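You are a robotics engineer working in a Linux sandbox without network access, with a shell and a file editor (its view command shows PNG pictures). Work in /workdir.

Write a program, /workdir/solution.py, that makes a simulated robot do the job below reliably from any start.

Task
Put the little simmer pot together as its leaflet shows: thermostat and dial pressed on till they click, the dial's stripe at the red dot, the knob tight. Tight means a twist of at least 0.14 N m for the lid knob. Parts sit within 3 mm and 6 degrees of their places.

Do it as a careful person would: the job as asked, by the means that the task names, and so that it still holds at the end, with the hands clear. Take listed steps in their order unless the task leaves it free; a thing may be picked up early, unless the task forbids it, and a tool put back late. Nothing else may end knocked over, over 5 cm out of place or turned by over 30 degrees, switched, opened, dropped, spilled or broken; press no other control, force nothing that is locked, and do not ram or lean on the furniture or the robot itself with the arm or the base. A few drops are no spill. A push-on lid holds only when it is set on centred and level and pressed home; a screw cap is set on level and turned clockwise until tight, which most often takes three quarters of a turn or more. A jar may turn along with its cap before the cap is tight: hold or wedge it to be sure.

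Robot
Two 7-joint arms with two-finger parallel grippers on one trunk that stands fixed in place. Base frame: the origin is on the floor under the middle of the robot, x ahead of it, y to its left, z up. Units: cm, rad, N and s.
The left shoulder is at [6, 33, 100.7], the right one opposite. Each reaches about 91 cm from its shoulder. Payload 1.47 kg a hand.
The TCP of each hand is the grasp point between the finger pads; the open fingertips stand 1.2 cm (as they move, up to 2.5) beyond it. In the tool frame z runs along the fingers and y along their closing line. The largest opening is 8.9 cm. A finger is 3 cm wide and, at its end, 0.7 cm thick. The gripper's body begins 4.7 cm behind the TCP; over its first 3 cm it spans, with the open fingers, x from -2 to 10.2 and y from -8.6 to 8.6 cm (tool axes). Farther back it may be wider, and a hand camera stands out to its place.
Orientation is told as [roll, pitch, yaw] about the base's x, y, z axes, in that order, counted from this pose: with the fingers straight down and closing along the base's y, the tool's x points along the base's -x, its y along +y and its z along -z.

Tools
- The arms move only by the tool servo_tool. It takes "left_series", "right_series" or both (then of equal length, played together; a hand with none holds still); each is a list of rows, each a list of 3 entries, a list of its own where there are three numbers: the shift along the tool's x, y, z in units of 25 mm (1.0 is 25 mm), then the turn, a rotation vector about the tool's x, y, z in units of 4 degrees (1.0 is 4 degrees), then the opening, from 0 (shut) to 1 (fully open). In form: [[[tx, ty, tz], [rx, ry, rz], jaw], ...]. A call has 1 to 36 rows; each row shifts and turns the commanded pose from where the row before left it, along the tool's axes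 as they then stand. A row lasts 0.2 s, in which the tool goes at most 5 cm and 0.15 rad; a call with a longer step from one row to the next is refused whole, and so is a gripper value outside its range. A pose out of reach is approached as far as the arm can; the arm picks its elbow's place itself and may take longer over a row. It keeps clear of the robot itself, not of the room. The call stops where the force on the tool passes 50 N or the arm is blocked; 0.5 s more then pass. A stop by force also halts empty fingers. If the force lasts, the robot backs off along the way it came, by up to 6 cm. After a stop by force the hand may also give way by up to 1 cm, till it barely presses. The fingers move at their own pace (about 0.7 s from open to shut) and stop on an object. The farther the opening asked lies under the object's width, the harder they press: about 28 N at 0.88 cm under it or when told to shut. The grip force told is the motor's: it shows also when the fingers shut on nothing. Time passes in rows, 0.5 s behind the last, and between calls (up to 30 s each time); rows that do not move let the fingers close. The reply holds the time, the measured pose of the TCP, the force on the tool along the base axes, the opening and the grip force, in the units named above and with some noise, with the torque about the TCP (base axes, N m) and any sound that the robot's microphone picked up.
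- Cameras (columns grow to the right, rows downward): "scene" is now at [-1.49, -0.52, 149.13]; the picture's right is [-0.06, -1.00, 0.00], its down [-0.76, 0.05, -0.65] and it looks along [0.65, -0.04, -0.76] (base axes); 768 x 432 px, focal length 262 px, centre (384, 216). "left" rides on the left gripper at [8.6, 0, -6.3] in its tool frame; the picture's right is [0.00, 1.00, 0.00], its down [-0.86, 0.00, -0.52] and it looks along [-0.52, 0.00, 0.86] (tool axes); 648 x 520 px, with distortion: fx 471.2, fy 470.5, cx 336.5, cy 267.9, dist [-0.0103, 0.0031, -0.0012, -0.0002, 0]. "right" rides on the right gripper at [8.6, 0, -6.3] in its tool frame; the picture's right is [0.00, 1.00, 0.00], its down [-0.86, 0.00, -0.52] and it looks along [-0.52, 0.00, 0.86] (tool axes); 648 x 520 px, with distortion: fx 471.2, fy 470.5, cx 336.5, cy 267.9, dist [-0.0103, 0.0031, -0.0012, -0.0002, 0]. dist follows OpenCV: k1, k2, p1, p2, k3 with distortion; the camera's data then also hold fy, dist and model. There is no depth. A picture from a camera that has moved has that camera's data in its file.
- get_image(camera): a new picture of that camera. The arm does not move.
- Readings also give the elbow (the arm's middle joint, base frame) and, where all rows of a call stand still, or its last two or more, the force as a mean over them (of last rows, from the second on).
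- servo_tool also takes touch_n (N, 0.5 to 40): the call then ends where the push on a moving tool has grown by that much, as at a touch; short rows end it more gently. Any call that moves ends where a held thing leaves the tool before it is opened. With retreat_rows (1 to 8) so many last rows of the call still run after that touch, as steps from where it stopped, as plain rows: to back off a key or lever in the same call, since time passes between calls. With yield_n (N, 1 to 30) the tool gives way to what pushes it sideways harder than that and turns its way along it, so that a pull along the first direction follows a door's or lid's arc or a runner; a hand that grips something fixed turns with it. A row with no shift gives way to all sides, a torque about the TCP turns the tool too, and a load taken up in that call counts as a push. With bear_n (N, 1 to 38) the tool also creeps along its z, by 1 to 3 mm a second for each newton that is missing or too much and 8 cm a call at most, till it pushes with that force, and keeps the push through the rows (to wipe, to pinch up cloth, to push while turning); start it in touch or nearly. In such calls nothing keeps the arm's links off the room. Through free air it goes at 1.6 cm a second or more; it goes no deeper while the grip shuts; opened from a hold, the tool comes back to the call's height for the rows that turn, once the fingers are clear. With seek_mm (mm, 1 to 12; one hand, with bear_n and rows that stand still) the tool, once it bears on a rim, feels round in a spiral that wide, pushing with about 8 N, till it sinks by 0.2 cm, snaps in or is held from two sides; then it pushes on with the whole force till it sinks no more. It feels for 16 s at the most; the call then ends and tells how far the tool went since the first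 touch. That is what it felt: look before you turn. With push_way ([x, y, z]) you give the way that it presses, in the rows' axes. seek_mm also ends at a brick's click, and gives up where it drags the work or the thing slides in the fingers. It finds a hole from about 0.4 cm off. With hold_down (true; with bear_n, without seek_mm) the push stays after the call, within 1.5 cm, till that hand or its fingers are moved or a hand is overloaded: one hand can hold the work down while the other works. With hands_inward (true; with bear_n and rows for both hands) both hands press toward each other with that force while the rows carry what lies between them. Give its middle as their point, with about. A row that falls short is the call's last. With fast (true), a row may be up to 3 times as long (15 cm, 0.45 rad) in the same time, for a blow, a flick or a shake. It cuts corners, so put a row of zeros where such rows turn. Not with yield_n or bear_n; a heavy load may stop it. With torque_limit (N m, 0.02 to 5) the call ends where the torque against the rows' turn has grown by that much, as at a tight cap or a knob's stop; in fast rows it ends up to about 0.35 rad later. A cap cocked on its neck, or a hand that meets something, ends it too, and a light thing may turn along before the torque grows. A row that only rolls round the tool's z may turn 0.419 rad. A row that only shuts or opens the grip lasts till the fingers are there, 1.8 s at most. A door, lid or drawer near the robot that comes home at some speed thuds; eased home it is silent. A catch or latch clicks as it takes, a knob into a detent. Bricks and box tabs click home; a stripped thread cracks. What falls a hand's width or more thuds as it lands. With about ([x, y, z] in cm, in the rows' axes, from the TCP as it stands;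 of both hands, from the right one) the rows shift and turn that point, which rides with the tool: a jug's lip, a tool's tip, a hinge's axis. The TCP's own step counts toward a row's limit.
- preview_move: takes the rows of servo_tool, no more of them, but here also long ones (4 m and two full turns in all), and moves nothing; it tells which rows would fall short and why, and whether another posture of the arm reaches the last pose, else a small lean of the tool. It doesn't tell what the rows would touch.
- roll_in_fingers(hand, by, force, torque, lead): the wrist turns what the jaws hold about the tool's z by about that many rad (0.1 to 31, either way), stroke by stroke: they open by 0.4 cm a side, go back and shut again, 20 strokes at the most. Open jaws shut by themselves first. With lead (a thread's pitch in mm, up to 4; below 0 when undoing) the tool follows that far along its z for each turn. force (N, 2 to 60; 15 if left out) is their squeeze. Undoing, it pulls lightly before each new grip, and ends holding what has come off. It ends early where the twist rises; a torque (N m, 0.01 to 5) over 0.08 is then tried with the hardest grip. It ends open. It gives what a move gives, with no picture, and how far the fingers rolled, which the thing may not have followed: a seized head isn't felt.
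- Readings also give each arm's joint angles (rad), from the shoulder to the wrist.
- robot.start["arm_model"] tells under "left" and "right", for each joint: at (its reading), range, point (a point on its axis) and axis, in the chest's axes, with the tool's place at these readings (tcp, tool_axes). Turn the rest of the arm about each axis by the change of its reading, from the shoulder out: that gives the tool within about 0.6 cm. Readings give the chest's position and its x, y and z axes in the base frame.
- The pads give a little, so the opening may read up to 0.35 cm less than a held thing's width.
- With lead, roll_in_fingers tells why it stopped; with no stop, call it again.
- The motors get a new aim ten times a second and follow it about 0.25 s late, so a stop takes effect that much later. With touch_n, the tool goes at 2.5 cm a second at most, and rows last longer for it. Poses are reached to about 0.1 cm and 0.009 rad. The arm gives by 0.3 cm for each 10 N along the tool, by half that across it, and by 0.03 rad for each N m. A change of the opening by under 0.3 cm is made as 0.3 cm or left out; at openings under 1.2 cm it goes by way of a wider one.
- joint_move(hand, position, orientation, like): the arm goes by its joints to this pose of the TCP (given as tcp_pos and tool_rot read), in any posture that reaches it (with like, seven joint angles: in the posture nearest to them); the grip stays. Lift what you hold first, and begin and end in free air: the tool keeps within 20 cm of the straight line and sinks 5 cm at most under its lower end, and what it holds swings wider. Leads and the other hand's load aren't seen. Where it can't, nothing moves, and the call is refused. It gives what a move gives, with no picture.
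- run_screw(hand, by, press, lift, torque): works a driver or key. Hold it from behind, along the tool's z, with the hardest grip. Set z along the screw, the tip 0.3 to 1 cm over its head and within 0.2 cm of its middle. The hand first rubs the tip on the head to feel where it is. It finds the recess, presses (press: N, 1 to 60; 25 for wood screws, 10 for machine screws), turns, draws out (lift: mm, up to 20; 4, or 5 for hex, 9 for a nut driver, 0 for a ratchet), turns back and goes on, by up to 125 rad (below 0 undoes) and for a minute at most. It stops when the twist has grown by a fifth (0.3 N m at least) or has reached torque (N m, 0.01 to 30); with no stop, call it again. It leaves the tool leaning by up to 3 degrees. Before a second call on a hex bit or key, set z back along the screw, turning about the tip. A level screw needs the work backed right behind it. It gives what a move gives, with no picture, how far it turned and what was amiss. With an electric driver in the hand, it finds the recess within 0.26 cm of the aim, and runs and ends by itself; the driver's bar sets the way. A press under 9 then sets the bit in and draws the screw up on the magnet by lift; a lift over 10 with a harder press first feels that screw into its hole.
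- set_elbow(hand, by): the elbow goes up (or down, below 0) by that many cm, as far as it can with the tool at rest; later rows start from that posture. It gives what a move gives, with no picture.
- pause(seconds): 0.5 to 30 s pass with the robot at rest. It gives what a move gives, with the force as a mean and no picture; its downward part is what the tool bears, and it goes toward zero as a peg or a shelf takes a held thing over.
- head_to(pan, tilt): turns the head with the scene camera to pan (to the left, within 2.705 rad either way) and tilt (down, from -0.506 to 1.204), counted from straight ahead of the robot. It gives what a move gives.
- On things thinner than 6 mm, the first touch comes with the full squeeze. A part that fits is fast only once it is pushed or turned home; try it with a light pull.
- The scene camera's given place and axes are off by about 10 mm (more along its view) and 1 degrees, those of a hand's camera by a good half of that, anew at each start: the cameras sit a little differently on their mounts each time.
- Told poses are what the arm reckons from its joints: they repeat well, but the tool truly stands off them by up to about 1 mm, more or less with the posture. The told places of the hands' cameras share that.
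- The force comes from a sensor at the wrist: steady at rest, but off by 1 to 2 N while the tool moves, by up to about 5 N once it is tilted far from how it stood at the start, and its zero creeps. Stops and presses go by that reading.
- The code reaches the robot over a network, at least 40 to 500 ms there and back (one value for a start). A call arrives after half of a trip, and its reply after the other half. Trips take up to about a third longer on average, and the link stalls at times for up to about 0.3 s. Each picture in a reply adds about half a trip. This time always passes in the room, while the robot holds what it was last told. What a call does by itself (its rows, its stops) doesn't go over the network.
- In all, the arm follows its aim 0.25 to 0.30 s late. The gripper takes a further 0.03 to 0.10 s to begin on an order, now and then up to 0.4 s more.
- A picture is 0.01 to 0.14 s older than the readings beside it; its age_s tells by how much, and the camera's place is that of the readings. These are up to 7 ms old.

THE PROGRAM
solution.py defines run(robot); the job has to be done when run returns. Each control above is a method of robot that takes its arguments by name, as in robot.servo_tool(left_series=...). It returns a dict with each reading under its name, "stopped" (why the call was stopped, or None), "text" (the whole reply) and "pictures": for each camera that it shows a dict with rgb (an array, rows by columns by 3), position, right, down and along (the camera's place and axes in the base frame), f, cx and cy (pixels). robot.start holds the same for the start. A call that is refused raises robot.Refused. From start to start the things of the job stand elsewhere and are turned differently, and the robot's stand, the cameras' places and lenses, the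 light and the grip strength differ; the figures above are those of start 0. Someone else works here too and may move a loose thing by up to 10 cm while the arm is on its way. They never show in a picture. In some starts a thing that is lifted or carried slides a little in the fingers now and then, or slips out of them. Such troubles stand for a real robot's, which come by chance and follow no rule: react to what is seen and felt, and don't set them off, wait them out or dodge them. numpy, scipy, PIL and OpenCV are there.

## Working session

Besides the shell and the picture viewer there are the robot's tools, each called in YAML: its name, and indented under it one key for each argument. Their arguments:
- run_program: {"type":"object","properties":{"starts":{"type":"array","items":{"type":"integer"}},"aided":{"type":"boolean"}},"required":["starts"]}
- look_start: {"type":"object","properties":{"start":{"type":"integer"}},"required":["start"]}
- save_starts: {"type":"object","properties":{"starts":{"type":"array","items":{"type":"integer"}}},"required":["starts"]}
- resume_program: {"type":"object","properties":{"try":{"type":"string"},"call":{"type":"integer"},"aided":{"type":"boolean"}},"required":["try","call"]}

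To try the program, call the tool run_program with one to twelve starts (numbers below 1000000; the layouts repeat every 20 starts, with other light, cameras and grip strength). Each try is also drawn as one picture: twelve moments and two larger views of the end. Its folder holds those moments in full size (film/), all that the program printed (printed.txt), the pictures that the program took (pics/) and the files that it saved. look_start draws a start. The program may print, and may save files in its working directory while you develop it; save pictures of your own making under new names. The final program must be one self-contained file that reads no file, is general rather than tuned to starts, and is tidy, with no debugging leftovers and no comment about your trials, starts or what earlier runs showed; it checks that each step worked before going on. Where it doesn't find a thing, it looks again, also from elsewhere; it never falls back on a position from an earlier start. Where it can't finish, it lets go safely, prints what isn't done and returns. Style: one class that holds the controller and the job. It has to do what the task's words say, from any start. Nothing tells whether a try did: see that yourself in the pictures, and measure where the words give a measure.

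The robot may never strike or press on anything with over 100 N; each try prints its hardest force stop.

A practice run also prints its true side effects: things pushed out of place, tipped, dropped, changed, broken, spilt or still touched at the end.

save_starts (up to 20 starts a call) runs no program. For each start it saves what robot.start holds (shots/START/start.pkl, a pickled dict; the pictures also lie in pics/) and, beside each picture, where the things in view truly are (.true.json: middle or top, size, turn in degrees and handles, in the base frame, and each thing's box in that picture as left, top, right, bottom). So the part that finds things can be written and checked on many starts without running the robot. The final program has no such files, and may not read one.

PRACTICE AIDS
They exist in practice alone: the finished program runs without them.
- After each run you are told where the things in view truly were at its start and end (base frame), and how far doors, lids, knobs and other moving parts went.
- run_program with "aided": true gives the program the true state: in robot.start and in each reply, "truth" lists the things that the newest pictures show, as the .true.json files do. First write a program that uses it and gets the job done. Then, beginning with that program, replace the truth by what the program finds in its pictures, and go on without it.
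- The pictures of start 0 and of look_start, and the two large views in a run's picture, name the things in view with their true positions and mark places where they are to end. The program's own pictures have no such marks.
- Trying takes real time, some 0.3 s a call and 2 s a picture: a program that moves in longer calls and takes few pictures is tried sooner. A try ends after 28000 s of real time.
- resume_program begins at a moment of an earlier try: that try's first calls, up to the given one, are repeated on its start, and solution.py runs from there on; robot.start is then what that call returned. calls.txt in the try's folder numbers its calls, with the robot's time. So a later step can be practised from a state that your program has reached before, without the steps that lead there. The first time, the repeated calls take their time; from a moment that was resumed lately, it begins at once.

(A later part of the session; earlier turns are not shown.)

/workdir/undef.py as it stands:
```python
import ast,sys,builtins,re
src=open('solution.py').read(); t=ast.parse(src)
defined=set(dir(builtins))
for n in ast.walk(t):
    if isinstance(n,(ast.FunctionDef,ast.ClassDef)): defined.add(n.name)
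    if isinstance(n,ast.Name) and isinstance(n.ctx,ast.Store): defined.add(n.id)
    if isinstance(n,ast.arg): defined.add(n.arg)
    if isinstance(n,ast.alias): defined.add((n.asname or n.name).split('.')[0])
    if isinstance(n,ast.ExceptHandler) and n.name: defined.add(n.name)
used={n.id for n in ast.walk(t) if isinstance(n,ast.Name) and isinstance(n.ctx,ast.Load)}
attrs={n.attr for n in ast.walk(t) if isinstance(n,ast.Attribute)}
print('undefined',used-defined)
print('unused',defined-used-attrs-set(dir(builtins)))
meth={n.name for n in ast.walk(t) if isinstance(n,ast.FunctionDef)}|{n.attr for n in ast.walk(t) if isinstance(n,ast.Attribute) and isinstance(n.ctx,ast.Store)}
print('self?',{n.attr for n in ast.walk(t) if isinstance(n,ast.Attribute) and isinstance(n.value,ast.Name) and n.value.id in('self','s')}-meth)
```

```bash
cd /workdir && ls && awk 'length>120' src/*.py; cat build.py; wc -l src/*.py; python3 build.py; python3 undef.py; wc -l solution.py
```

```text
ba.py
bias.py
build.py
cal7.pkl
col.py
dev.py
ed.py
edges.py
exp1.py
exp2.py
exp3.py
exp_hook.py
f1.txt
f2.txt
fa.py
fake.py
fake2.py
fk.sh
full.py
fuzz.py
gather.py
geo.py
hook.py
ik.py
lib0.py
lib1.py
mem.py
mont.py
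mounts.pkl
ov.py
pic.py
pics
pk.py
py
rep.py
res.py
rows.pkl
runs
shots
show.sh
solution.py
src
src_017
src_018
src_021
start0
t1.py
t10.py
t11.py
t12.py
t13.py
t14.py
t15.py
t16.py
t17.py
t18.py
t19.py
t2.py
t20.py
t21.py
t22.py
t23.py
t24.py
t25.py
t26.py
t27.py
t28.py
t3.py
t4.py
t5.py
t6.py
t7.py
t8.py
t9.py
therm.pkl
tune.py
undef.py
v
x1.py
import sys,glob
s=''.join(open(f).read() for f in sorted(glob.glob('/workdir/src/*.py')))
for f in sys.argv[1:]: s+=open(f).read()
compile(s,'solution.py','exec'); open('/workdir/solution.py','w').write(s); print(len(s.splitlines()),'lines')
  170 src/a_geom.py
  208 src/b_parts.py
  332 src/c_vision.py
  111 src/d_arm.py
  939 src/e_job.py
 1760 total
1760 lines
undefined set()
unused {'screw', '__init__', 'centre', '_'}
self? set()
1760 solution.py
```

```bash
cd /workdir && cat src/e_job.py
```

```text
# ------------------------------------------------------------------------------------------------ job

TABLE_HEIGHT = 74.0
TRIES = 8
TIGHT, TIGHT_ENOUGH = 0.2, 0.165
KNOB_HOME, LID_PLAY = 3.68, 0.1
GIVE = np.array((0.015, 0.015, 0.028))
GRASP_SLACK = (0.15, 0.08, 0.04, 0, 0, 0.1)
HOST_SLACK = (0.2, 0.2, 0.03, 0, 0, 0.012)


class Setback(Exception):
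    """A move or a step went wrong in a way that another try may mend."""


def thing_at(kind, pose, score):
    return Record(kind=kind, part=SHAPES[kind], pose=pose, score=score, fitted=False, level=0.0)


def is_certain(thing):
    return thing.score > (0.5 if tilt(thing.pose) > 1 else 0)


def ways_to_hold(thing, rest):
    """The ways in which either hand can hold a thing that rests like that."""
    return [Record(thing=thing, hand=hand, grip=grip, width=width, cost=cost)
            for grip, width, cost in grips_of(thing.kind, rest) for hand in SIDES]


def nearest_turn(seat, pose, period):
    """The seat, turned as near to the pose as the part's symmetry allows."""
    angle = wrap(heading(pose) - heading(seat))
    return seat @ frame(yaw=angle - wrap(angle, period) if period else angle)


class PotBuilder:
    def __init__(self, robot):
        self.robot, self.now = robot, robot.start
        self.arms = {hand: make_arm(robot.start, hand) for hand in SIDES}
        self.cameras = {hand: Record(mount=np.eye(4), offset=np.zeros(3), cast=(0, 0)) for hand in SIDES}
        self.hand, self.jaws, self.held = 'left', dict.fromkeys(SIDES, FULLY_OPEN), None
        self.table, self.area, self.leaflet = TABLE_HEIGHT, np.array((20, 100, -47.5, 47.5)), frame((200, 0, 0))
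        self.things, self.base, self.efforts, self.parked, self.sounds = [], None, {}, False, []
        self.chance, self.setbacks, self.bracing = np.random.default_rng(0), 0, []

    # ------------------------------------------------------------------------------------- controller

    def call(self, control, **arguments):
        """Runs a control and returns why it stopped, if it did."""
        try:
            self.now = getattr(self.robot, control)(**arguments)
        except self.robot.Refused as refusal:
            raise Setback(f'{control} was refused: {refusal}') from refusal
        self.sounds += re.findall('snap|pop', str(self.now.get('heard')))
        return self.now['stopped']

    def reading(self, name):
        return np.array(self.now[f'{self.hand}_{name}'])

    def pose(self):
        return frame(self.reading('tcp_pos'), *self.reading('tool_rot')[::-1])

    def servo(self, legs, **options):
        rows = rows_along(self.pose(), legs, self.jaws[self.hand] / FULLY_OPEN)
        for first in range(0, len(rows), 36):
            if stopped := self.call('servo_tool', **{f'{self.hand}_series': rows[first:first + 36]}, **options):
                return stopped
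        return None

    def glide(self, goal, stride=2.5, **options):
        if stopped := self.servo([(goal, stride)], **options):
            raise Setback(stopped)

    def settle(self, goal):
        """Glides to a pose and takes out what is left of the error."""
        for _ in range(3):
            self.glide(goal, 1.0)
            miss = inv(self.pose()) @ goal
            if norm(miss[:3, 3]) < 0.03 and norm(turn_of(miss)) < 0.004:
                break

    def lower(self, goal, slow, touch):
        """Goes down to the goal, slowly over the last cm of it, and tells whether a touch ended the move."""
        start = self.pose()
        share = 1 - slow / max(norm(goal[:3, 3] - start[:3, 3]), 0.01)
        legs = [(between(start, goal, share), 0.7)] if share > 0 else []
        return bool(self.servo(legs + [(goal, 0.15)], touch_n=touch))

    def press(self, force):
        """Shifts the hand so that the force on it comes nearer to the one given."""
        self.glide(shifted(self.pose(), *np.clip((self.reading('force') - force) * GIVE, -0.25, 0.25)), 0.15)

    def bear(self, hand, force):
        """Has either hand keep up a force, as a stop of the other one may have eased it."""
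        working, self.hand = self.hand, hand
        try:
            for _ in range(6):
                if norm(self.reading('force') - force) > 2.5:
                    self.press(force)
        finally:
            self.hand = working

    def twist_about(self, axis):
        """The torque on the hand about an upright axis."""
        return (self.reading('ft_torque') + np.cross((self.pose() - axis)[:3, 3], self.reading('force')) / 100)[2]

    def set_jaw(self, width):
        self.jaws[self.hand] = min(width, FULLY_OPEN)
        self.call('servo_tool', **{f'{self.hand}_series': [[[0, 0, 0], [0, 0, 0], self.jaws[self.hand] / FULLY_OPEN]]})

    def rise(self, z=None):
        pose = self.pose()
        z = self.carry_height(pose, self.held and self.held.part, self.held and pose @ self.hold) if z is None else z
        if z > pose[2, 3] + 0.3:
            self.glide(shifted(pose, z=z - pose[2, 3]), 2.0)

    def travel(self, goal):
        """Lifts the hand clear and goes through free air to a pose.  A leaning hand is rolled in short legs,
        which keeps the arm near the checked way."""
        arm, here = self.arms[self.hand], self.pose()
        if apart(goal, here) < 8 and norm(turn_of(inv(here) @ goal)) < 0.6 and self.clear_between(here, goal):
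            return self.glide(goal)
        self.rise()
        for joints in self.route(goal):
            start = self.reading('joint angles')
            sweep = abs(joints - start)[6] * max(tilt(arm_at(arm, each)[0]) for each in (start, joints))
            for stop in np.linspace(start, joints, int(sweep) + 2)[1:]:
                self.move_joints(stop)

    def move_joints(self, joints):
        arm = self.arms[self.hand]
        pose = arm_at(arm, joints)[0]
        try:
            stopped = self.call('joint_move', hand=self.hand, position=pose[:3, 3].tolist(), like=joints.tolist(),
                                orientation=Rotation.from_matrix(pose[:3, :3]).as_euler('xyz').tolist())
        except Setback:
            stopped = self.servo([(arm_at(arm, each)[0], 4) for each in swing(self.reading('joint angles'), joints)])
        if stopped:
            raise Setback(stopped)

    def park(self):
        self.travel(frame((33, 31 * SIDES[self.hand], self.table + 40), pi))

    def use(self, hand):
        if hand != self.hand:
            self.park()
            self.hand, self.parked = hand, True

    # --------------------------------------------------------------------------------------- planning

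    def bodies(self, *but):
        return [(thing.part.solids, thing.pose) for thing in self.things
                if not any(thing is other for other in (self.held, *but))]

    def room(self, hand):
        """The leaflet, the wall at the table's right edge, the counter at its left, and the other arm."""
        right, left = self.area[2:]
        others = [box(-50, 200, right - 50, right + 0.3, -99, 200), box(-50, 200, left - 0.3, left + 50, -99, 27)]
        others += [box(-20, 44, -23 * SIDES[hand], -50 * SIDES[hand], 37, 90)] * (self.parked and not self.bracing)
        return [(LEAFLET, self.leaflet), (np.array(others), frame((0, 0, self.table))), *self.bracing]

    def gap(self, hand, balls, *but):
        """How near balls (middle, radius) come to the room and the things."""
        least = 3.0
        for solids, pose in self.room(hand) + self.bodies(*but):
            points = apply(inv(pose), balls[:, :3])
            near = distance(bounds(solids), points) - balls[:, 3] < least
            if near.any():
                least = min(least, (distance(solids, points[near]) - balls[near, 3]).min())
        return least

    def clearance(self, hand, pose, width, *but, joints=None, load=()):
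        """How near an arm comes to anything with its hand at a pose; below zero also where it is out of reach."""
        arm, points = self.arms[hand], apply(pose, np.vstack([hand_points(round(width, 1)), *load]))
        if points[:, 2].min() < self.table + 0.2 or (joints is None and (joints := posture(arm, pose)) is None):
            return -9.0
        balls = arm_balls(arm, joints)
        over_table = (balls[:, 2] - balls[:, 3]).min() - self.table
        return min(over_table, self.gap(hand, np.vstack([np.c_[points, np.zeros(len(points))], balls]), *but))

    def moving_clearance(self, pose, joints=None):
        load = [apply(self.hold, self.held.part.edges[::3, :3])] if self.held else []
        return self.clearance(self.hand, pose, float(self.reading('width')), joints=joints, load=load)

    def clear_between(self, here, goal):
        rolls = [stretch(self.arms[self.hand], pose)[1] for pose in (here, goal)]
        return np.ptp(rolls) < 1 and all(self.moving_clearance(between(here, goal, k / 5)) > 0.25 for k in range(6))

    def route(self, goal):
        """Postures on a way to the goal, by a detour where the direct swing would pass too near a thing."""
        arm, start = self.arms[self.hand], self.reading('joint angles')
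        end = posture(arm, goal)
        if end is None:
            raise Setback('a pose is out of reach')

        def gap_along(*postures):
            return min(self.moving_clearance(arm_at(arm, joints)[0], joints)
                       for a, b in zip(postures, postures[1:]) for joints in swing(a, b))

        def detours():
            yield [end]
            for up, back, across in sorted(product((2, 8, 14), (0, 8, -8, 16), (0, 8, -8, 16)), key=norm):
                for shares in ((0.5,), (0.1, 0.9)):
                    poses = [arm_at(arm, start + share * (end - start))[0] for share in shares]
                    vias = [posture(arm, shifted(pose, -back, -arm.side * across, up)) for pose in poses]
                    if all(via is not None for via in vias):
                        yield [*vias, end]

        enough, widest, best = min(1.5, gap_along(start, start), gap_along(end, end)) - 0.2, -np.inf, None
        for route in detours():
            if (gap := gap_along(start, *route)) > widest:
                widest, best = gap, route
            if widest > enough:
                break
        if widest < min(enough, 0):
            raise Setback('no clear way for the arm')
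        return best

    def carry_height(self, pose, part=None, part_pose=None):
        """The height of the TCP at which the hand and the part in it pass over all things."""
        lowest = apply(pose, hand_points(2.0))[:, 2].min()
        if part:
            lowest = min(lowest, apply(part_pose, part.corners)[:, 2].min() - 1)
        top = max([apply(thing.pose, thing.part.corners)[:, 2].max() for thing in self.things] + [self.table + 10.5])
        return top + 1.7 + pose[2, 3] - lowest

    def above(self, pose, part, part_pose):
        return shifted(pose, z=self.carry_height(pose, part, part_pose) - pose[2, 3])

    def strain(self, hand, pose):
        """A quick measure of how awkward a pose is."""
        length, roll = stretch(self.arms[hand], shifted(pose, z=7))
        across = max(-SIDES[hand] * pose[1, 3] - 12, 0)
        return (2 * tilt(pose) + tilt(pose) ** 2 + 0.2 * max(length - 57, 25 - length, 0) + 0.01 * length
                + max(abs(roll) - 2.1, 0) + 0.1 * across)

    def effort(self, way, rest):
        """What it costs to hold a thing that way where it rests at a pose, infinite where that is not possible."""
        hand, thing, pose, opening = way.hand, way.thing, rest @ way.grip, way.width + SPARE_OPENING
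        key = (hand, id(thing), way.width, *pose.round(2).ravel())
        if key not in self.efforts:
            gap = self.clearance(hand, pose, opening, thing)
            possible = gap > 0.25 and self.clearance(hand, self.above(pose, thing.part, rest), opening, thing) > 0.25
            self.efforts[key] = self.strain(hand, pose) + 1.5 * max(1.2 - gap, 0) if possible else np.inf
        return self.efforts[key]

    def screened(self, way):
        """How much of a thing the others hide from the camera of the hand that takes it."""
        eye, points = apply(way.start @ way.grip, CAMERA), apply(way.start, way.thing.part.edges[::5, :3])
        return np.any([hidden(solids, apply(inv(pose), points), apply(inv(pose), eye), 0)
                       for solids, pose in self.bodies(way.thing)], 0).mean()

    def plan(self, things, targets):
        """A good way to take one of the things to one of the target poses, or None."""
        here, ways, plans, self.efforts = self.pose(), [], [], {}
        for thing in things:
            rest = rest_of(thing)
            for spin in TURNS[::2] if rest == ON_TOP else [0]:
                for way in ways_to_hold(thing, rest):
                    way.start = thing.pose @ frame(yaw=spin)
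                    ways.append(way)
        for way in ways:
            pick = way.start @ way.grip
            way.cost += 0.15 * abs(wrap(heading(pick) - heading(here))) if way.hand == self.hand else 0.6
            way.cost += self.setbacks * self.chance.uniform(0, 0.3) + 0.02 * apart(pick, targets[0])
            way.rank = way.cost + self.strain(way.hand, pick) + min(
                self.strain(way.hand, target @ way.grip) for target in targets[::len(targets) // 13 + 1])
        for way in sorted(ways, key=lambda each: each.rank):
            way.cost += self.effort(way, way.start)
            if way.cost < np.inf:
                costs = [self.effort(way, target) + 0.1 * abs(wrap(heading(target) - heading(way.start)))
                         for target in targets]
                way.cost, way.target = way.cost + min(costs) + 4 * self.screened(way), targets[np.argmin(costs)]
                plans += [way] * bool(way.cost < np.inf)
            if len(plans) > 25:
                break
        return min(plans, key=lambda each: each.cost, default=None)

    def stopovers(self, thing, rest, goals, limit):
        """Clear places on the table from which a thing that rests like that can go to one of the goals, with no
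        more than that much effort at either end."""
        def handy(way, pose):
            return self.strain(way.hand, pose @ way.grip) < limit and self.effort(way, pose) < limit

        self.efforts, lying = {}, resting(thing.kind, *rest)
        ways = [way for way in ways_to_hold(thing, rest) if any(handy(way, goal) for goal in goals)]
        places = [spot @ frame(yaw=yaw) for spot in self.free_spots(thing) for yaw in TURNS[::2]]
        return [place for place in places if any(handy(way, place @ lying) for way in ways)]

    def free_spots(self, thing):
        """Clear places on the table near the pot, the handiest first."""
        spots = []
        for ahead, aside in product(range(-21, 7, 3), range(-36, 37, 3)):
            spot = frame(self.base.pose[:3, 3] + (ahead, aside, 0))
            gap = min(distance(bounds(solids), apply(inv(pose), spot[None, :3, 3]))[0]
                      for solids, pose in self.bodies(thing) + [(LEAFLET, self.leaflet)]) - thing.part.radius
< truncated lines 299-652 >
...part that is half way in is not drawn out again, as it might lift its host."""
        part = self.held.part
        self.carry(target)
        for _ in range(3):
            self.glide(shifted(target, z=step.depth + 1.2) @ inv(self.hold), 0.7, touch_n=6)
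            self.check_grip()
            view = self.look()
            self.measure_hold(view, part.play)
            if not self.measure_host(view, host):
                raise Setback(f'the {host.kind} is not seen where it stood')
            target = nearest_turn(host.pose @ step.seat, view.hand @ self.hold, part.period)
            self.settle(shifted(target, z=step.depth + 0.3) @ inv(self.hold))
            self.feel_in(target)
            if self.height_over(target) < (step.depth / 2 if part.small else 0.3):
                return
            self.glide(shifted(self.pose(), z=1), 0.5)
        raise Setback(f'the {step.kind} does not go down to its place')

    def inspect(self, step, thing):
        """Looks at a part that was let go on the pot; returns its seat and whether it sits there."""
        part, host, hand = thing.part, self.fitted(step.host), self.pose()
        slack = (0.2, 0.2, 0.08, 0.04, 0.04, 0.15 if thing.kind == 'dial' else 0.05 if part.small else 0.02)
        for turn in (0, 0.8, -0.8):
            view = self.look_at(middle_of(part, thing.pose), 15 + 1.5 * part.radius, heading(hand) + turn,
                                max(-np.arcsin(hand[2, 0]), 0))
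            self.measure_host(view, host)
            seat = nearest_turn(host.pose @ step.seat, thing.pose, part.period)
            pose, thing.score = fit_freely(view, part, seat, slack, frame(middle_of(part, seat)), self.bodies(thing))
            if thing.score > 0.35:
                thing.pose, off = pose, inv(seat) @ pose
                level = tilt(off) < (0.15 if part.small else 0.05) and off[2, 3] < 0.3
                turned = part.period and abs(heading(off)) > (0.045 if thing.kind == 'dial' else 0.08)
                return seat, level and not turned and norm(middle_of(part, off)[:2]) < (0.28 if part.small else 0.18)
        thing.score = 0
        raise Setback(f'the {thing.kind} is not seen in its place')

    def adjust(self, way, seat):
        """Takes hold of a part that sits a little off, and slides it to its seat."""
        self.grasp(way)
        high = max((self.pose() @ self.hold)[2, 3] - seat[2, 3], 0)
        self.servo([(shifted(seat, z=high + 0.05) @ inv(self.hold), 0.1)], touch_n=6)
        self.feel_in(seat)
        self.release()

    # ------------------------------------------------------------------------------------------ steps

    def place(self, step):
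        """Brings a part to its seat and sees that it sits there."""
        host = self.fitted(step.host)
        way = self.fetch(step, host)
        thing, self.sounds = way.thing, []
        self.insert(step, host, way.target)
        self.release()
        for tries_left in (3, 2, 1, 0):
            seat, seated = self.inspect(step, thing)
            if seated:
                thing.pose = frame((*thing.pose[:2, 3], seat[2, 3]), heading(thing.pose))
                thing.fitted, thing.level = True, host.level + step.seat[2, 3]
                return
            if tries_left:
                self.adjust(way, seat)
        raise Setback(f'the {step.kind} does not stay in its place')

    def click(self, step):
        """Presses on a part with the shut fingers till it is heard to snap home."""
        thing = self.fitted(step.kind)
        if self.setbacks:
            self.inspect(step, thing)
        top = apply(thing.pose, (0, 0, thing.part.height))
        goals = [fingertips_on(top, yaw, pitch, 0) for yaw in TURNS for pitch in (0, 0.2, 0.4)]
        goals = [goal for goal in goals if self.clearance(self.hand, shifted(goal, z=0.5), 0, thing) > 0.8
                 and self.clearance(self.hand, self.above(goal, None, None), 0) > 0.8]
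        if not goals:
            raise Setback(f'no way to press on the {thing.kind}')
        goal = min(goals, key=lambda each: self.strain(self.hand, each) + 0.2 * norm(turn_of(inv(self.pose()) @ each)))
        self.set_jaw(0)
        self.travel(self.above(goal, None, None))
        slack = self.reading('force')
        self.lower(shifted(goal, z=-0.4), 1.0, 3)
        for force in (8, 13, 18, 22, 26, 30, 34, 38):
            if self.sounds[-1:] != ['snap']:
                self.press(slack + (0, 0, force))
        self.glide(shifted(self.pose(), z=3), 0.7)
        self.set_jaw(3)
        if self.sounds[-1:] != ['snap']:
            raise Setback(f'the {thing.kind} did not click')

    def point(self, step):
        """Sees that pressing has left the dial's stripe at the red dot, or else turns it there."""
        dial = self.fitted(step.kind)
        for _ in range(3):
            seat, seated = self.inspect(step, dial)
            if seated:
                return
            if way := self.plan([dial], [seat]):
                self.use(way.hand)
                self.adjust(way, seat)
            if self.sounds[-1:] == ['pop']:
                self.click(step)
        raise Setback('the stripe does not point at the red dot')

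    def longest_stroke(self, hand, knob):
        """How well a hand can turn the knob, and the poses of its stroke in clockwise order."""
        arm, strokes = self.arms[hand], [(-np.inf, [])]
        for grip, width, _ in grips_of(knob.kind, UPRIGHT):
            if abs(heading(grip)) < 0.01 and grip[2, 0] <= 0:
                run = []
                for pose in [frame(knob.pose[:3, 3], bearing(arm, knob.pose[:3, 3]) - yaw) @ grip for yaw in TURNS[1:]]:
                    free = abs(stretch(arm, pose)[1]) < 2.4 and all(
                        self.clearance(hand, shifted(pose, z=z), width + SPARE_OPENING, knob) > 0.8 for z in (0, 5))
                    run = (run + [pose])[-12:] if free else []
                    if len(run) > 4:
                        strokes.append((min(len(run), 8) + 0.1 * len(run) - 8 * tilt(grip), run))
        return max(strokes, key=lambda pair: pair[0])

    def plan_screwing(self, knob, lid):
        """A hand and its pose to hold the lid still, and the other hand with its stroke."""
        plans, rim = [], apply(lid.pose, (0, 0, 0.93))
        poses = [fingertips_on(rim + (*polar(-3.5, yaw), 0), yaw, -lean, FULLY_OPEN)
                 for yaw in TURNS for lean in (1.1, 1.25, 1.4)]
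        for holder, turner in (SIDES, reversed(SIDES)):
            free = [pose for pose in poses if self.clearance(holder, pose, FULLY_OPEN, lid) > 0.3
                    and self.clearance(holder, self.above(pose, None, None), FULLY_OPEN) > 1]
            for pose in sorted(free, key=lambda each: self.strain(holder, each) - 4 * tilt(each))[:8]:
                self.bracing = arm_solids(self.arms[holder], pose, FULLY_OPEN)
                worth, stroke = self.longest_stroke(turner, knob)
                worth += 4 * tilt(pose) - self.strain(holder, pose) + self.setbacks * self.chance.uniform()
                plans += [(worth, holder, pose, turner, stroke)] * bool(stroke)
                self.bracing = []
        if not plans:
            raise Setback('no way to turn the knob')
        return max(plans, key=lambda each: each[0])[1:]

    def tighten(self, axis, slack):
        """Turns the gripped knob on by small steps and returns the second highest twist that it takes."""
        twists = [0, 0]
        while len(twists) < 9 and sorted(twists)[-2] < TIGHT:
            self.glide(axis @ frame(yaw=-0.035) @ inv(axis) @ self.pose())
            twists.append(self.twist_about(axis) - slack)
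        return sorted(twists)[-2]

    def turn_knob(self, knob, stroke, hold_lid):
        """Turns the knob stroke by stroke, following it where it pushes sideways, till it is tight."""
        opening, axis, twist = 2 * knob.part.radius + SPARE_OPENING, frame(knob.pose[:3, 3]), 0
        stroke = [inv(axis) @ pose for pose in stroke]
        self.set_jaw(opening)
        self.travel(shifted(axis @ stroke[0], z=5))
        self.measure_host(self.look(), self.fitted('lid'))
        axis = frame(knob.pose[:3, 3])
        if self.lower(axis @ stroke[0], 0.5, 4):
            raise Setback('the fingers met something on their way to the knob')
        for _ in range(int(36 / (TURNS[1] * (len(stroke) - 2)))):
            hold_lid()
            self.settle(axis @ stroke[0])
            idle, slack = self.reading('force'), self.twist_about(axis)
            self.set_jaw(0)
            if abs(self.reading('width') - 2 * knob.part.radius) > 0.5:
                raise Setback('the knob is not between the fingers')
            pushed = self.reading('force') - idle
            legs = [(shifted(axis @ pose, z=-0.006 * k), 1) for k, pose in enumerate(stroke[1:-1])]
            stopped = self.servo(legs, torque_limit=TIGHT)
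            pushed += self.reading('force') - idle
            before, twist = twist, 0
            if stopped or self.twist_about(axis) - slack > 0.09:
                hold_lid()
                twist = self.tighten(axis, slack)
            self.set_jaw(opening)
            if twist > TIGHT or min(twist, before) > TIGHT_ENOUGH:
                return
            axis = shifted(axis, *np.clip(0.35 * pushed * GIVE, -0.1, 0.1)[:2])
            nearest = np.argmin([abs(wrap(heading(pose) - heading(self.pose()))) for pose in stroke])
            self.servo([(axis @ pose, 1) for pose in stroke[nearest::-1]])
        raise Setback('the knob does not get tight')

    def screw(self, step):
        """One hand presses on the lid's rim, on either side of the knob, while the other turns the knob."""
        knob, lid = self.fitted(step.kind), self.fitted(step.host)
        holder, brace, turner, stroke = self.plan_screwing(knob, lid)
        self.use(holder)
        self.set_jaw(FULLY_OPEN)
        self.travel(self.above(brace, None, None))
        self.glide(shifted(brace, z=1.5), 1.5)
        force = self.reading('force') + (0, 0, 13)
        if not self.lower(shifted(brace, z=-0.6), 2.0, 3):
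            raise Setback('the fingers did not meet the lid')
        self.bear(holder, force)
        self.hand, self.bracing = turner, arm_solids(self.arms[holder], brace, FULLY_OPEN)
        try:
            self.turn_knob(knob, stroke, partial(self.bear, holder, force))
        finally:
            self.set_jaw(2 * knob.part.radius + SPARE_OPENING)
            self.glide(shifted(self.pose(), z=4), 0.7)
            self.use(holder)
            self.bracing = []
            self.glide(shifted(self.pose(), z=2), 0.5)

    def lid_offset(self):
        """How far the lid stands from the middle of the pot, from how far to the side two slanting views show it."""
        shell, lid, sides, offsets = self.fitted('shell'), self.fitted('lid'), [], []
        point = middle_of(shell.part, shell.pose)
        for turn in (0.8, -0.8, 1.6, -1.6, 2.4, -2.4):
            view = self.look_at(point, 31, bearing(self.arms[self.hand], point) + SIDES[self.hand] * turn, -0.15)
            if all(self.measure_host(view, thing) for thing in (self.base, shell, lid)):
                sides.append(view.pose[:2, 0])
                offsets.append((lid.pose - (self.base.pose + shell.pose) / 2)[:2, 3] @ sides[-1])
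                if np.linalg.matrix_rank(sides, 0.6) == 2:
                    return np.linalg.lstsq(sides, offsets, rcond=None)[0]
        raise Setback('the pot is not seen from the side')

    def centre(self, step):
        """Sees that turning the knob has left lid and crock in their place, or else draws them back by the knob."""
        lid, knob = self.fitted(step.kind), self.fitted('knob')
        for _ in range(4):
            offset = self.lid_offset()
            knob.pose = frame(apply(lid.pose, (0, 0, KNOB_HOME)))
            if norm(offset) < 0.17:
                return
            if way := self.plan([knob], [knob.pose]):
                self.use(way.hand)
                self.grasp(way)
                self.servo([(shifted(self.pose(), *-offset * (1 + LID_PLAY / norm(offset))), 0.1)], touch_n=15)
                self.release()
        raise Setback('the lid is not over the middle of the pot')

    def let_go(self):
        """Empties the hand safely and lifts it clear."""
        if thing := self.held:
            self.set_jaw(0)
            if self.reading('width') < min(self.width / 2, 0.5):
                thing.pose = frame((*(self.pose() @ self.hold)[:2, 3], self.table))
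                thing.score, self.held = 0, None
            elif norm((self.pose() @ self.hold - thing.pose)[:3, 3]) < 0.7:
                self.release()
            else:
                self.put_away()
        self.rise()

    def recover(self):
        """Lets go, then makes sure of where the pot stands and of the loose things round the hand."""
        place = self.pose()
        self.let_go()
        if self.base:
            self.find_pot()
            near = [thing for thing in self.things
                    if not thing.fitted and apart(thing.pose, place) < 12 + 2 * thing.part.radius]
            for thing in near:
                if thing.score and not thing.part.small:
                    self.observe(self.look_over(thing.pose[:2, 3]), thing)
            self.observe(self.look_over(place[:2, 3]))
            self.search_for([thing.kind for thing in near], place[:2, 3])

    def put_away(self):
        """Sets the held thing on the table, back in its old place if it can."""
        thing, way = self.held, Record(thing=self.held, hand=self.hand, grip=inv(self.hold), width=self.width)
        rest = resting(thing.kind, *rest_of(thing))
        targets = [spot @ frame(yaw=yaw) @ rest for spot in self.free_spots(thing) for yaw in TURNS]
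        self.efforts = {}
        on_table = abs(thing.pose[2, 3] - self.table - rest[2, 3]) < 0.3
        self.set_down(thing.pose if on_table else min(targets, key=lambda each: self.effort(way, each)))

    def attempt(self, action, *arguments):
        """Runs an action, and again after each setback, a few times."""
        for self.setbacks in range(TRIES):
            try:
                if self.setbacks:
                    self.recover()
                return action(*arguments)
            except Setback as setback:
                print(setback)
        raise Setback('too many setbacks')

    def build(self):
        tasks = [(name, step) for step in STEPS for name in ('place', *step.finish)]
        tasks += [('centre', step) for step in STEPS if step.kind == 'lid']
        with suppress(Setback):
            self.attempt(self.survey)
            while tasks:
                self.attempt(getattr(self, tasks[0][0]), tasks[0][1])
                tasks.pop(0)
        with suppress(Setback):
            self.let_go()
            self.park()
        if tasks:
            print('Not done:', ', '.join(f'{name} the {step.kind}' for name, step in tasks))


def run(robot):
    PotBuilder(robot).build()
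```

run_program:
  starts: [128,129,130,131,132,133,134,135,136,137]

```text
start 128: the program ran to its end; ended at 1103 s after 521 calls; force stops 0; side effects: none; picture: runs/026_start128/film.png
truly, at the start (base frame, cm): simmer pot base middle [55.2, -3.4, 76.8], turned -87.0 degrees; gold heat shield middle [69.4, 35.7, 74.7], turned -100.0 degrees; ceramic spacer middle [51.9, 40.4, 74.9], turned -41.0 degrees; ceramic spacer middle [55.0, 28.3, 74.9], turned -126.0 degrees; ceramic spacer middle [45.3, 11.3, 74.9], turned 179.0 degrees; grey heating plate middle [41.1, 29.8, 75.0], turned -1.0 degrees; white pot shell middle [59.7, 15.0, 79.1], turned -3.0 degrees; black side handle middle [35.2, 5.0, 75.0], turned -85.0 degrees; black side handle middle [42.9, -47.6, 75.0], turned -134.0 degrees; little crock middle [52.9, -24.5, 78.0], turned -121.0 degrees; little glass lid middle [62.2, -47.4, 76.4], turned -146.0 degrees; blue thermostat middle [39.2, 9.9, 75.3], turned -71.0 degrees; lid knob middle [38.3, -33.7, 75.3], turned 101.0 degrees; orange dial middle [49.3, -37.8, 74.9], turned -94.0 degrees
truly, at the end (base frame, cm): simmer pot base middle [55.2, -3.4, 76.8], turned -86.0 degrees; white pot shell middle [58.1, -3.2, 81.3], turned -85.0 degrees; black side handle middle [57.3, 5.8, 84.9], turned 95.0 degrees; black side handle middle [58.8, -12.2, 84.9], turned -85.0 degrees; little crock middle [58.1, -3.1, 83.7], turned -112.0 degrees; little glass lid middle [58.0, -3.2, 89.4], turned -120.0 degrees; lid knob middle [58.0, -3.2, 92.1], turned 112.0 degrees; orange dial middle [48.4, -3.9, 77.1], turned -87.0 degrees
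the spacer is not in the fingers as it should be

start 129: the program ran to its end; ended at 1059 s after 533 calls; force stops 0; side effects: none; picture: runs/026_start129/film.png
truly, at the start (base frame, cm): simmer pot base middle [56.2, 1.8, 76.8], turned -88.0 degrees; gold heat shield middle [73.2, 36.3, 74.7], turned 59.0 degrees; ceramic spacer middle [35.2, 24.4, 74.9], turned 11.0 degrees; ceramic spacer middle [35.0, 4.3, 74.9], turned -108.0 degrees; ceramic spacer middle [41.8, 8.0, 74.9], turned -170.0 degrees; grey heating plate middle [40.6, 40.6, 75.0], turned -37.0 degrees; white pot shell middle [58.5, 19.5, 79.1], turned 0.0 degrees; black side handle middle [54.3, -32.9, 75.0], turned -162.0 degrees; black side handle middle [38.7, -17.7, 75.0], turned -125.0 degrees; little crock middle [56.0, -18.5, 78.0], turned -89.0 degrees; little glass lid middle [68.9, -37.3, 76.4], turned 172.0 degrees; blue thermostat middle [38.4, 17.7, 75.0], turned -34.0 degrees; lid knob middle [43.6, -33.7, 75.3], turned 25.0 degrees; orange dial middle [36.6, -29.3, 74.9], turned -11.0 degrees
truly, at the end (base frame, cm): simmer pot base middle [56.3, 1.9, 76.8], turned -89.0 degrees; white pot shell middle [59.2, 2.0, 81.3], turned -89.0 degrees; black side handle middle [59.4, -7.0, 84.9], turned -89.0 degrees; black side handle middle [59.1, 11.1, 84.9], turned 91.0 degrees; little crock middle [59.4, 2.0, 83.7], turned -86.0 degrees; little glass lid middle [59.3, 2.0, 89.4], turned -145.0 degrees; lid knob middle [59.3, 2.0, 92.1], turned -31.0 degrees; orange dial middle [49.5, 1.8, 77.1], turned -89.0 degrees

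start 130: the program ran to its end; ended at 1148 s after 497 calls; force stops 0; side effects: none; picture: runs/026_start130/film.png
truly, at the start (base frame, cm): simmer pot base middle [46.2, -3.3, 76.8], turned -86.0 degrees; gold heat shield middle [54.0, 33.2, 74.7], turned 130.0 degrees; ceramic spacer middle [37.2, 21.0, 74.9], turned 15.0 degrees; ceramic spacer middle [32.1, 19.1, 74.9], turned 70.0 degrees; ceramic spacer middle [29.0, 26.3, 74.9], turned -41.0 degrees; grey heating plate middle [34.9, 36.6, 75.0], turned 161.0 degrees; white pot shell middle [51.3, 14.3, 79.1], turned 0.0 degrees; black side handle middle [27.3, 4.1, 75.0], turned -55.0 degrees; black side handle middle [29.1, -8.6, 75.0], turned -129.0 degrees; little crock middle [39.0, -25.9, 78.0], turned -84.0 degrees; little glass lid middle [38.1, -44.6, 76.4], turned -114.0 degrees; blue thermostat middle [34.2, 9.5, 75.0], turned -107.0 degrees; lid knob middle [24.5, -30.8, 75.3], turned -22.0 degrees; orange dial middle [26.2, -37.5, 74.9], turned -88.0 degrees; simmer pot leaflet middle [72.0, -11.6, 87.3], turned -89.0 degrees
truly, at the end (base frame, cm): simmer pot base middle [46.2, -3.3, 76.8], turned -87.0 degrees; white pot shell middle [49.1, -3.1, 81.3], turned -87.0 degrees; black side handle middle [49.6, -12.1, 84.9], turned -87.0 degrees; black side handle middle [48.6, 5.9, 84.9], turned 93.0 degrees; little crock middle [49.2, -3.1, 83.7], turned -77.0 degrees; little glass lid middle [49.1, -3.1, 89.4], turned -106.0 degrees; lid knob middle [49.1, -3.1, 92.1], turned -43.0 degrees; orange dial middle [39.4, -3.7, 77.1], turned -86.0 degrees

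start 131: the program ran to its end; ended at 1055 s after 557 calls; force stops 0; side effects: none; picture: runs/026_start131/film.png
truly, at the start (base frame, cm): simmer pot base middle [56.1, -12.7, 76.8], turned -90.0 degrees; gold heat shield middle [50.8, 29.2, 74.7], turned 1.0 degrees; ceramic spacer middle [41.7, -19.8, 74.9], turned -14.0 degrees; ceramic spacer middle [40.8, 21.9, 74.9], turned 94.0 degrees; ceramic spacer middle [38.1, -1.6, 74.9], turned -68.0 degrees; grey heating plate middle [46.7, 11.2, 75.0], turned -174.0 degrees; white pot shell middle [63.5, 4.5, 79.1], turned 0.0 degrees; black side handle middle [52.7, -37.2, 75.0], turned -141.0 degrees; black side handle middle [43.0, -43.0, 75.0], turned 3.0 degrees; little crock middle [65.6, -31.6, 78.0], turned -88.0 degrees; little glass lid middle [73.7, -52.6, 76.4], turned 129.0 degrees; blue thermostat middle [51.4, 0.3, 75.0], turned 14.0 degrees; lid knob middle [38.7, -26.5, 75.3], turned 166.0 degrees; orange dial middle [54.1, -48.2, 74.9], turned -148.0 degrees
truly, at the end (base frame, cm): simmer pot base middle [56.2, -12.8, 76.8], turned -90.0 degrees; white pot shell middle [59.1, -12.7, 81.3], turned -90.0 degrees; black side handle middle [59.2, -3.6, 84.9], turned 90.0 degrees; black side handle middle [59.1, -21.7, 84.9], turned -90.0 degrees; little crock middle [59.2, -12.7, 83.7], turned -90.0 degrees; little glass lid middle [59.1, -12.7, 89.4], turned 127.0 degrees; lid knob middle [59.1, -12.7, 92.1], turned 176.0 degrees; orange dial middle [49.4, -12.7, 77.1], turned -90.0 degrees
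the handle is not in the fingers as it should be

start 132: the program ran to its end; ended at 1132 s after 536 calls; force stops 0; side effects: none; picture: runs/026_start132/film.png
truly, at the start (base frame, cm): simmer pot base middle [56.5, 0.9, 76.8], turned -86.0 degrees; gold heat shield middle [63.7, 38.8, 74.7], turned 25.0 degrees; ceramic spacer middle [36.3, 10.2, 74.9], turned 70.0 degrees; ceramic spacer middle [38.5, 14.8, 74.9], turned 70.0 degrees; ceramic spacer middle [41.5, 11.1, 74.9], turned -156.0 degrees; grey heating plate middle [44.3, 35.9, 75.0], turned -78.0 degrees; white pot shell middle [58.5, 19.5, 79.1], turned 0.0 degrees; black side handle middle [39.0, -43.1, 75.0], turned 174.0 degrees; black side handle middle [42.5, -13.1, 75.0], turned 76.0 degrees; little crock middle [59.7, -19.0, 78.0], turned -102.0 degrees; little glass lid middle [55.1, -39.3, 76.4], turned 58.0 degrees; blue thermostat middle [46.0, 14.4, 75.0], turned 151.0 degrees; lid knob middle [39.1, -23.4, 75.3], turned -140.0 degrees; orange dial middle [38.6, -31.9, 74.9], turned -56.0 degrees; simmer pot leaflet middle [83.5, 4.2, 87.3], turned -90.0 degrees
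truly, at the end (base frame, cm): simmer pot base middle [56.6, 1.0, 76.8], turned -85.0 degrees; white pot shell middle [59.4, 1.1, 81.3], turned -85.0 degrees; black side handle middle [58.7, 10.1, 84.9], turned 95.0 degrees; black side handle middle [60.1, -7.9, 84.9], turned -85.0 degrees; little crock middle [59.5, 1.0, 83.7], turned -102.0 degrees; little glass lid middle [59.5, 1.1, 89.4], turned 129.0 degrees; lid knob middle [59.5, 1.1, 92.1], turned 144.0 degrees; orange dial middle [49.7, 0.4, 77.1], turned -86.0 degrees

start 133: the program ran to its end; ended at 952 s after 549 calls; force stops 0; side effects: none; picture: runs/026_start133/film.png
truly, at the start (base frame, cm): simmer pot base middle [66.6, 1.0, 76.8], turned -85.0 degrees; gold heat shield middle [74.9, 39.9, 74.7], turned -155.0 degrees; ceramic spacer middle [51.1, 2.5, 74.9], turned -54.0 degrees; ceramic spacer middle [44.7, -9.3, 74.9], turned -174.0 degrees; ceramic spacer middle [49.2, -2.7, 74.9], turned -69.0 degrees; grey heating plate middle [52.2, 39.9, 75.0], turned 69.0 degrees; white pot shell middle [69.0, 21.2, 79.1], turned -2.0 degrees; black side handle middle [49.3, -19.8, 75.0], turned 73.0 degrees; black side handle middle [48.2, -34.7, 75.0], turned 102.0 degrees; little crock middle [65.1, -20.0, 78.0], turned -111.0 degrees; little glass lid middle [71.0, -39.6, 76.4], turned 112.0 degrees; blue thermostat middle [49.2, 18.5, 75.3], turned -71.0 degrees; lid knob middle [49.0, -25.5, 75.3], turned -85.0 degrees; orange dial middle [54.2, -40.9, 74.9], turned 122.0 degrees
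truly, at the end (base frame, cm): simmer pot base middle [66.5, 1.0, 76.8], turned -85.0 degrees; white pot shell middle [69.3, 1.3, 81.3], turned -85.0 degrees; black side handle middle [68.5, 10.3, 84.9], turned 95.0 degrees; black side handle middle [70.1, -7.7, 84.9], turned -85.0 degrees; little crock middle [69.3, 1.1, 83.7], turned -93.0 degrees; little glass lid middle [69.3, 1.1, 89.4], turned -176.0 degrees; lid knob middle [69.3, 1.1, 92.1], turned -107.0 degrees; orange dial middle [59.7, 0.3, 77.1], turned -86.0 degrees

start 134: the program ran to its end; ended at 1050 s after 502 calls; force stops 0; side effects: none; picture: runs/026_start134/film.png
truly, at the start (base frame, cm): simmer pot base middle [51.5, -8.8, 76.8], turned -86.0 degrees; gold heat shield middle [59.7, 31.2, 74.7], turned 145.0 degrees; ceramic spacer middle [32.8, -13.7, 74.9], turned 97.0 degrees; ceramic spacer middle [35.2, 10.2, 74.9], turned 9.0 degrees; ceramic spacer middle [31.1, 6.6, 74.9], turned 15.0 degrees; grey heating plate middle [38.9, 29.7, 75.0], turned -10.0 degrees; white pot shell middle [53.4, 12.2, 79.1], turned 0.0 degrees; black side handle middle [33.3, -22.8, 75.0], turned 111.0 degrees; black side handle middle [38.4, -48.9, 75.0], turned 78.0 degrees; little crock middle [56.0, -27.9, 78.0], turned -88.0 degrees; little glass lid middle [55.6, -48.6, 76.4], turned 152.0 degrees; blue thermostat middle [38.4, 16.1, 75.0], turned 87.0 degrees; lid knob middle [39.1, -41.0, 75.3], turned -141.0 degrees; orange dial middle [43.5, -32.0, 74.9], turned -166.0 degrees; simmer pot leaflet middle [77.8, -7.3, 87.3], turned -86.0 degrees
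truly, at the end (base frame, cm): simmer pot base middle [51.6, -8.8, 76.8], turned -86.0 degrees; white pot shell middle [54.4, -8.7, 81.3], turned -85.0 degrees; black side handle middle [53.7, 0.3, 84.9], turned 95.0 degrees; black side handle middle [55.3, -17.7, 84.9], turned -85.0 degrees; little crock middle [54.5, -8.6, 83.7], turned -83.0 degrees; little glass lid middle [54.4, -8.6, 89.4], turned 147.0 degrees; lid knob middle [54.4, -8.6, 92.1], turned 77.0 degrees; orange dial middle [44.8, -9.4, 77.1], turned -85.0 degrees

start 135: the program ran to its end; ended at 1278 s after 585 calls; force stops 0; side effects: none; picture: runs/026_start135/film.png
truly, at the start (base frame, cm): simmer pot base middle [63.2, 0.8, 76.8], turned -93.0 degrees; gold heat shield middle [77.4, 38.6, 74.7], turned 51.0 degrees; ceramic spacer middle [61.0, 43.0, 74.9], turned -126.0 degrees; ceramic spacer middle [46.4, 7.0, 74.9], turned -87.0 degrees; ceramic spacer middle [77.1, -2.8, 74.9], turned 95.0 degrees; grey heating plate middle [49.9, 36.2, 75.0], turned -134.0 degrees; white pot shell middle [66.9, 18.5, 79.1], turned -1.0 degrees; black side handle middle [47.0, 11.7, 75.0], turned -82.0 degrees; black side handle middle [56.9, -39.6, 75.0], turned 55.0 degrees; little crock middle [67.1, -18.8, 78.0], turned -6.0 degrees; little glass lid middle [72.0, -37.9, 76.4], turned 133.0 degrees; blue thermostat middle [51.1, 18.5, 75.0], turned 57.0 degrees; lid knob middle [46.3, -32.9, 75.3], turned -162.0 degrees; orange dial middle [51.6, -31.8, 74.9], turned -82.0 degrees
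truly, at the end (base frame, cm): simmer pot base middle [63.2, 0.8, 76.8], turned -93.0 degrees; white pot shell middle [66.1, 0.5, 81.3], turned -93.0 degrees; black side handle middle [66.5, 9.5, 84.9], turned 87.0 degrees; black side handle middle [65.7, -8.5, 84.9], turned -93.0 degrees; little crock middle [66.2, 0.7, 83.7], turned 1.0 degrees; little glass lid middle [66.1, 0.6, 89.4], turned -171.0 degrees; lid knob middle [66.1, 0.6, 92.1], turned -178.0 degrees; orange dial middle [56.4, 1.1, 77.1], turned -92.0 degrees
the spacer is not in the fingers as it should be

start 136: the program ran to its end; ended at 998 s after 545 calls; force stops 0; side effects: none; picture: runs/026_start136/film.png
truly, at the start (base frame, cm): simmer pot base middle [42.9, 0.5, 76.8], turned -88.0 degrees; gold heat shield middle [63.4, 34.6, 74.7], turned -92.0 degrees; ceramic spacer middle [26.1, 7.4, 74.9], turned -177.0 degrees; ceramic spacer middle [56.3, -3.1, 74.9], turned 103.0 degrees; ceramic spacer middle [26.7, 24.2, 74.9], turned 105.0 degrees; grey heating plate middle [36.7, 42.8, 75.0], turned -9.0 degrees; white pot shell middle [48.5, 19.5, 79.1], turned 0.0 degrees; black side handle middle [33.3, -27.0, 75.0], turned -81.0 degrees; black side handle middle [32.8, -16.1, 75.0], turned 141.0 degrees; little crock middle [47.1, -19.1, 78.0], turned 2.0 degrees; little glass lid middle [64.2, -33.7, 76.4], turned -14.0 degrees; blue thermostat middle [36.7, 32.2, 75.0], turned 74.0 degrees; lid knob middle [24.9, -20.0, 75.3], turned -152.0 degrees; orange dial middle [41.3, -30.8, 74.9], turned 100.0 degrees; simmer pot leaflet middle [70.3, 3.9, 87.3], turned -95.0 degrees
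truly, at the end (base frame, cm): simmer pot base middle [42.8, 0.5, 76.8], turned -88.0 degrees; white pot shell middle [45.6, 0.7, 81.3], turned -88.0 degrees; black side handle middle [45.9, -8.3, 84.9], turned -88.0 degrees; black side handle middle [45.3, 9.7, 84.9], turned 92.0 degrees; little crock middle [45.7, 0.6, 83.7], turned 7.0 degrees; little glass lid middle [45.6, 0.6, 89.4], turned -23.0 degrees; lid knob middle [45.6, 0.6, 92.1], turned -142.0 degrees; orange dial middle [35.9, 0.3, 77.1], turned -89.0 degrees
stopped in row 8 (right hand): the held thing left the tool; the commanded pose is now the measured one

start 137: the program ran to its end; ended at 1127 s after 561 calls; force stops 0; side effects: none; picture: runs/026_start137/film.png
truly, at the start (base frame, cm): simmer pot base middle [46.9, 0.9, 76.8], turned -85.0 degrees; gold heat shield middle [60.2, 37.7, 74.7], turned 93.0 degrees; ceramic spacer middle [28.3, 15.3, 74.9], turned -26.0 degrees; ceramic spacer middle [31.1, 21.4, 74.9], turned 132.0 degrees; ceramic spacer middle [36.5, 23.5, 74.9], turned 54.0 degrees; grey heating plate middle [33.2, 36.6, 75.0], turned 4.0 degrees; white pot shell middle [50.7, 19.9, 79.1], turned -1.0 degrees; black side handle middle [30.4, -12.0, 75.0], turned -106.0 degrees; black side handle middle [27.7, -30.7, 75.0], turned -33.0 degrees; little crock middle [49.4, -18.0, 78.0], turned -88.0 degrees; little glass lid middle [53.7, -37.5, 76.4], turned 151.0 degrees; blue thermostat middle [37.2, 15.4, 75.0], turned 139.0 degrees; lid knob middle [34.6, -28.8, 75.3], turned -117.0 degrees; orange dial middle [34.5, -36.4, 74.9], turned -58.0 degrees; simmer pot leaflet middle [74.3, -6.3, 87.3], turned -91.0 degrees
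truly, at the end (base frame, cm): simmer pot base middle [47.0, 1.0, 76.8], turned -85.0 degrees; white pot shell middle [49.9, 1.3, 81.3], turned -85.0 degrees; black side handle middle [49.1, 10.3, 84.9], turned 95.0 degrees; black side handle middle [50.6, -7.7, 84.9], turned -85.0 degrees; little crock middle [49.9, 1.2, 83.7], turned -70.0 degrees; little glass lid middle [49.8, 1.2, 89.4], turned 153.0 degrees; lid knob middle [49.8, 1.2, 92.1], turned -113.0 degrees; orange dial middle [40.2, 0.4, 77.1], turned -86.0 degrees
```

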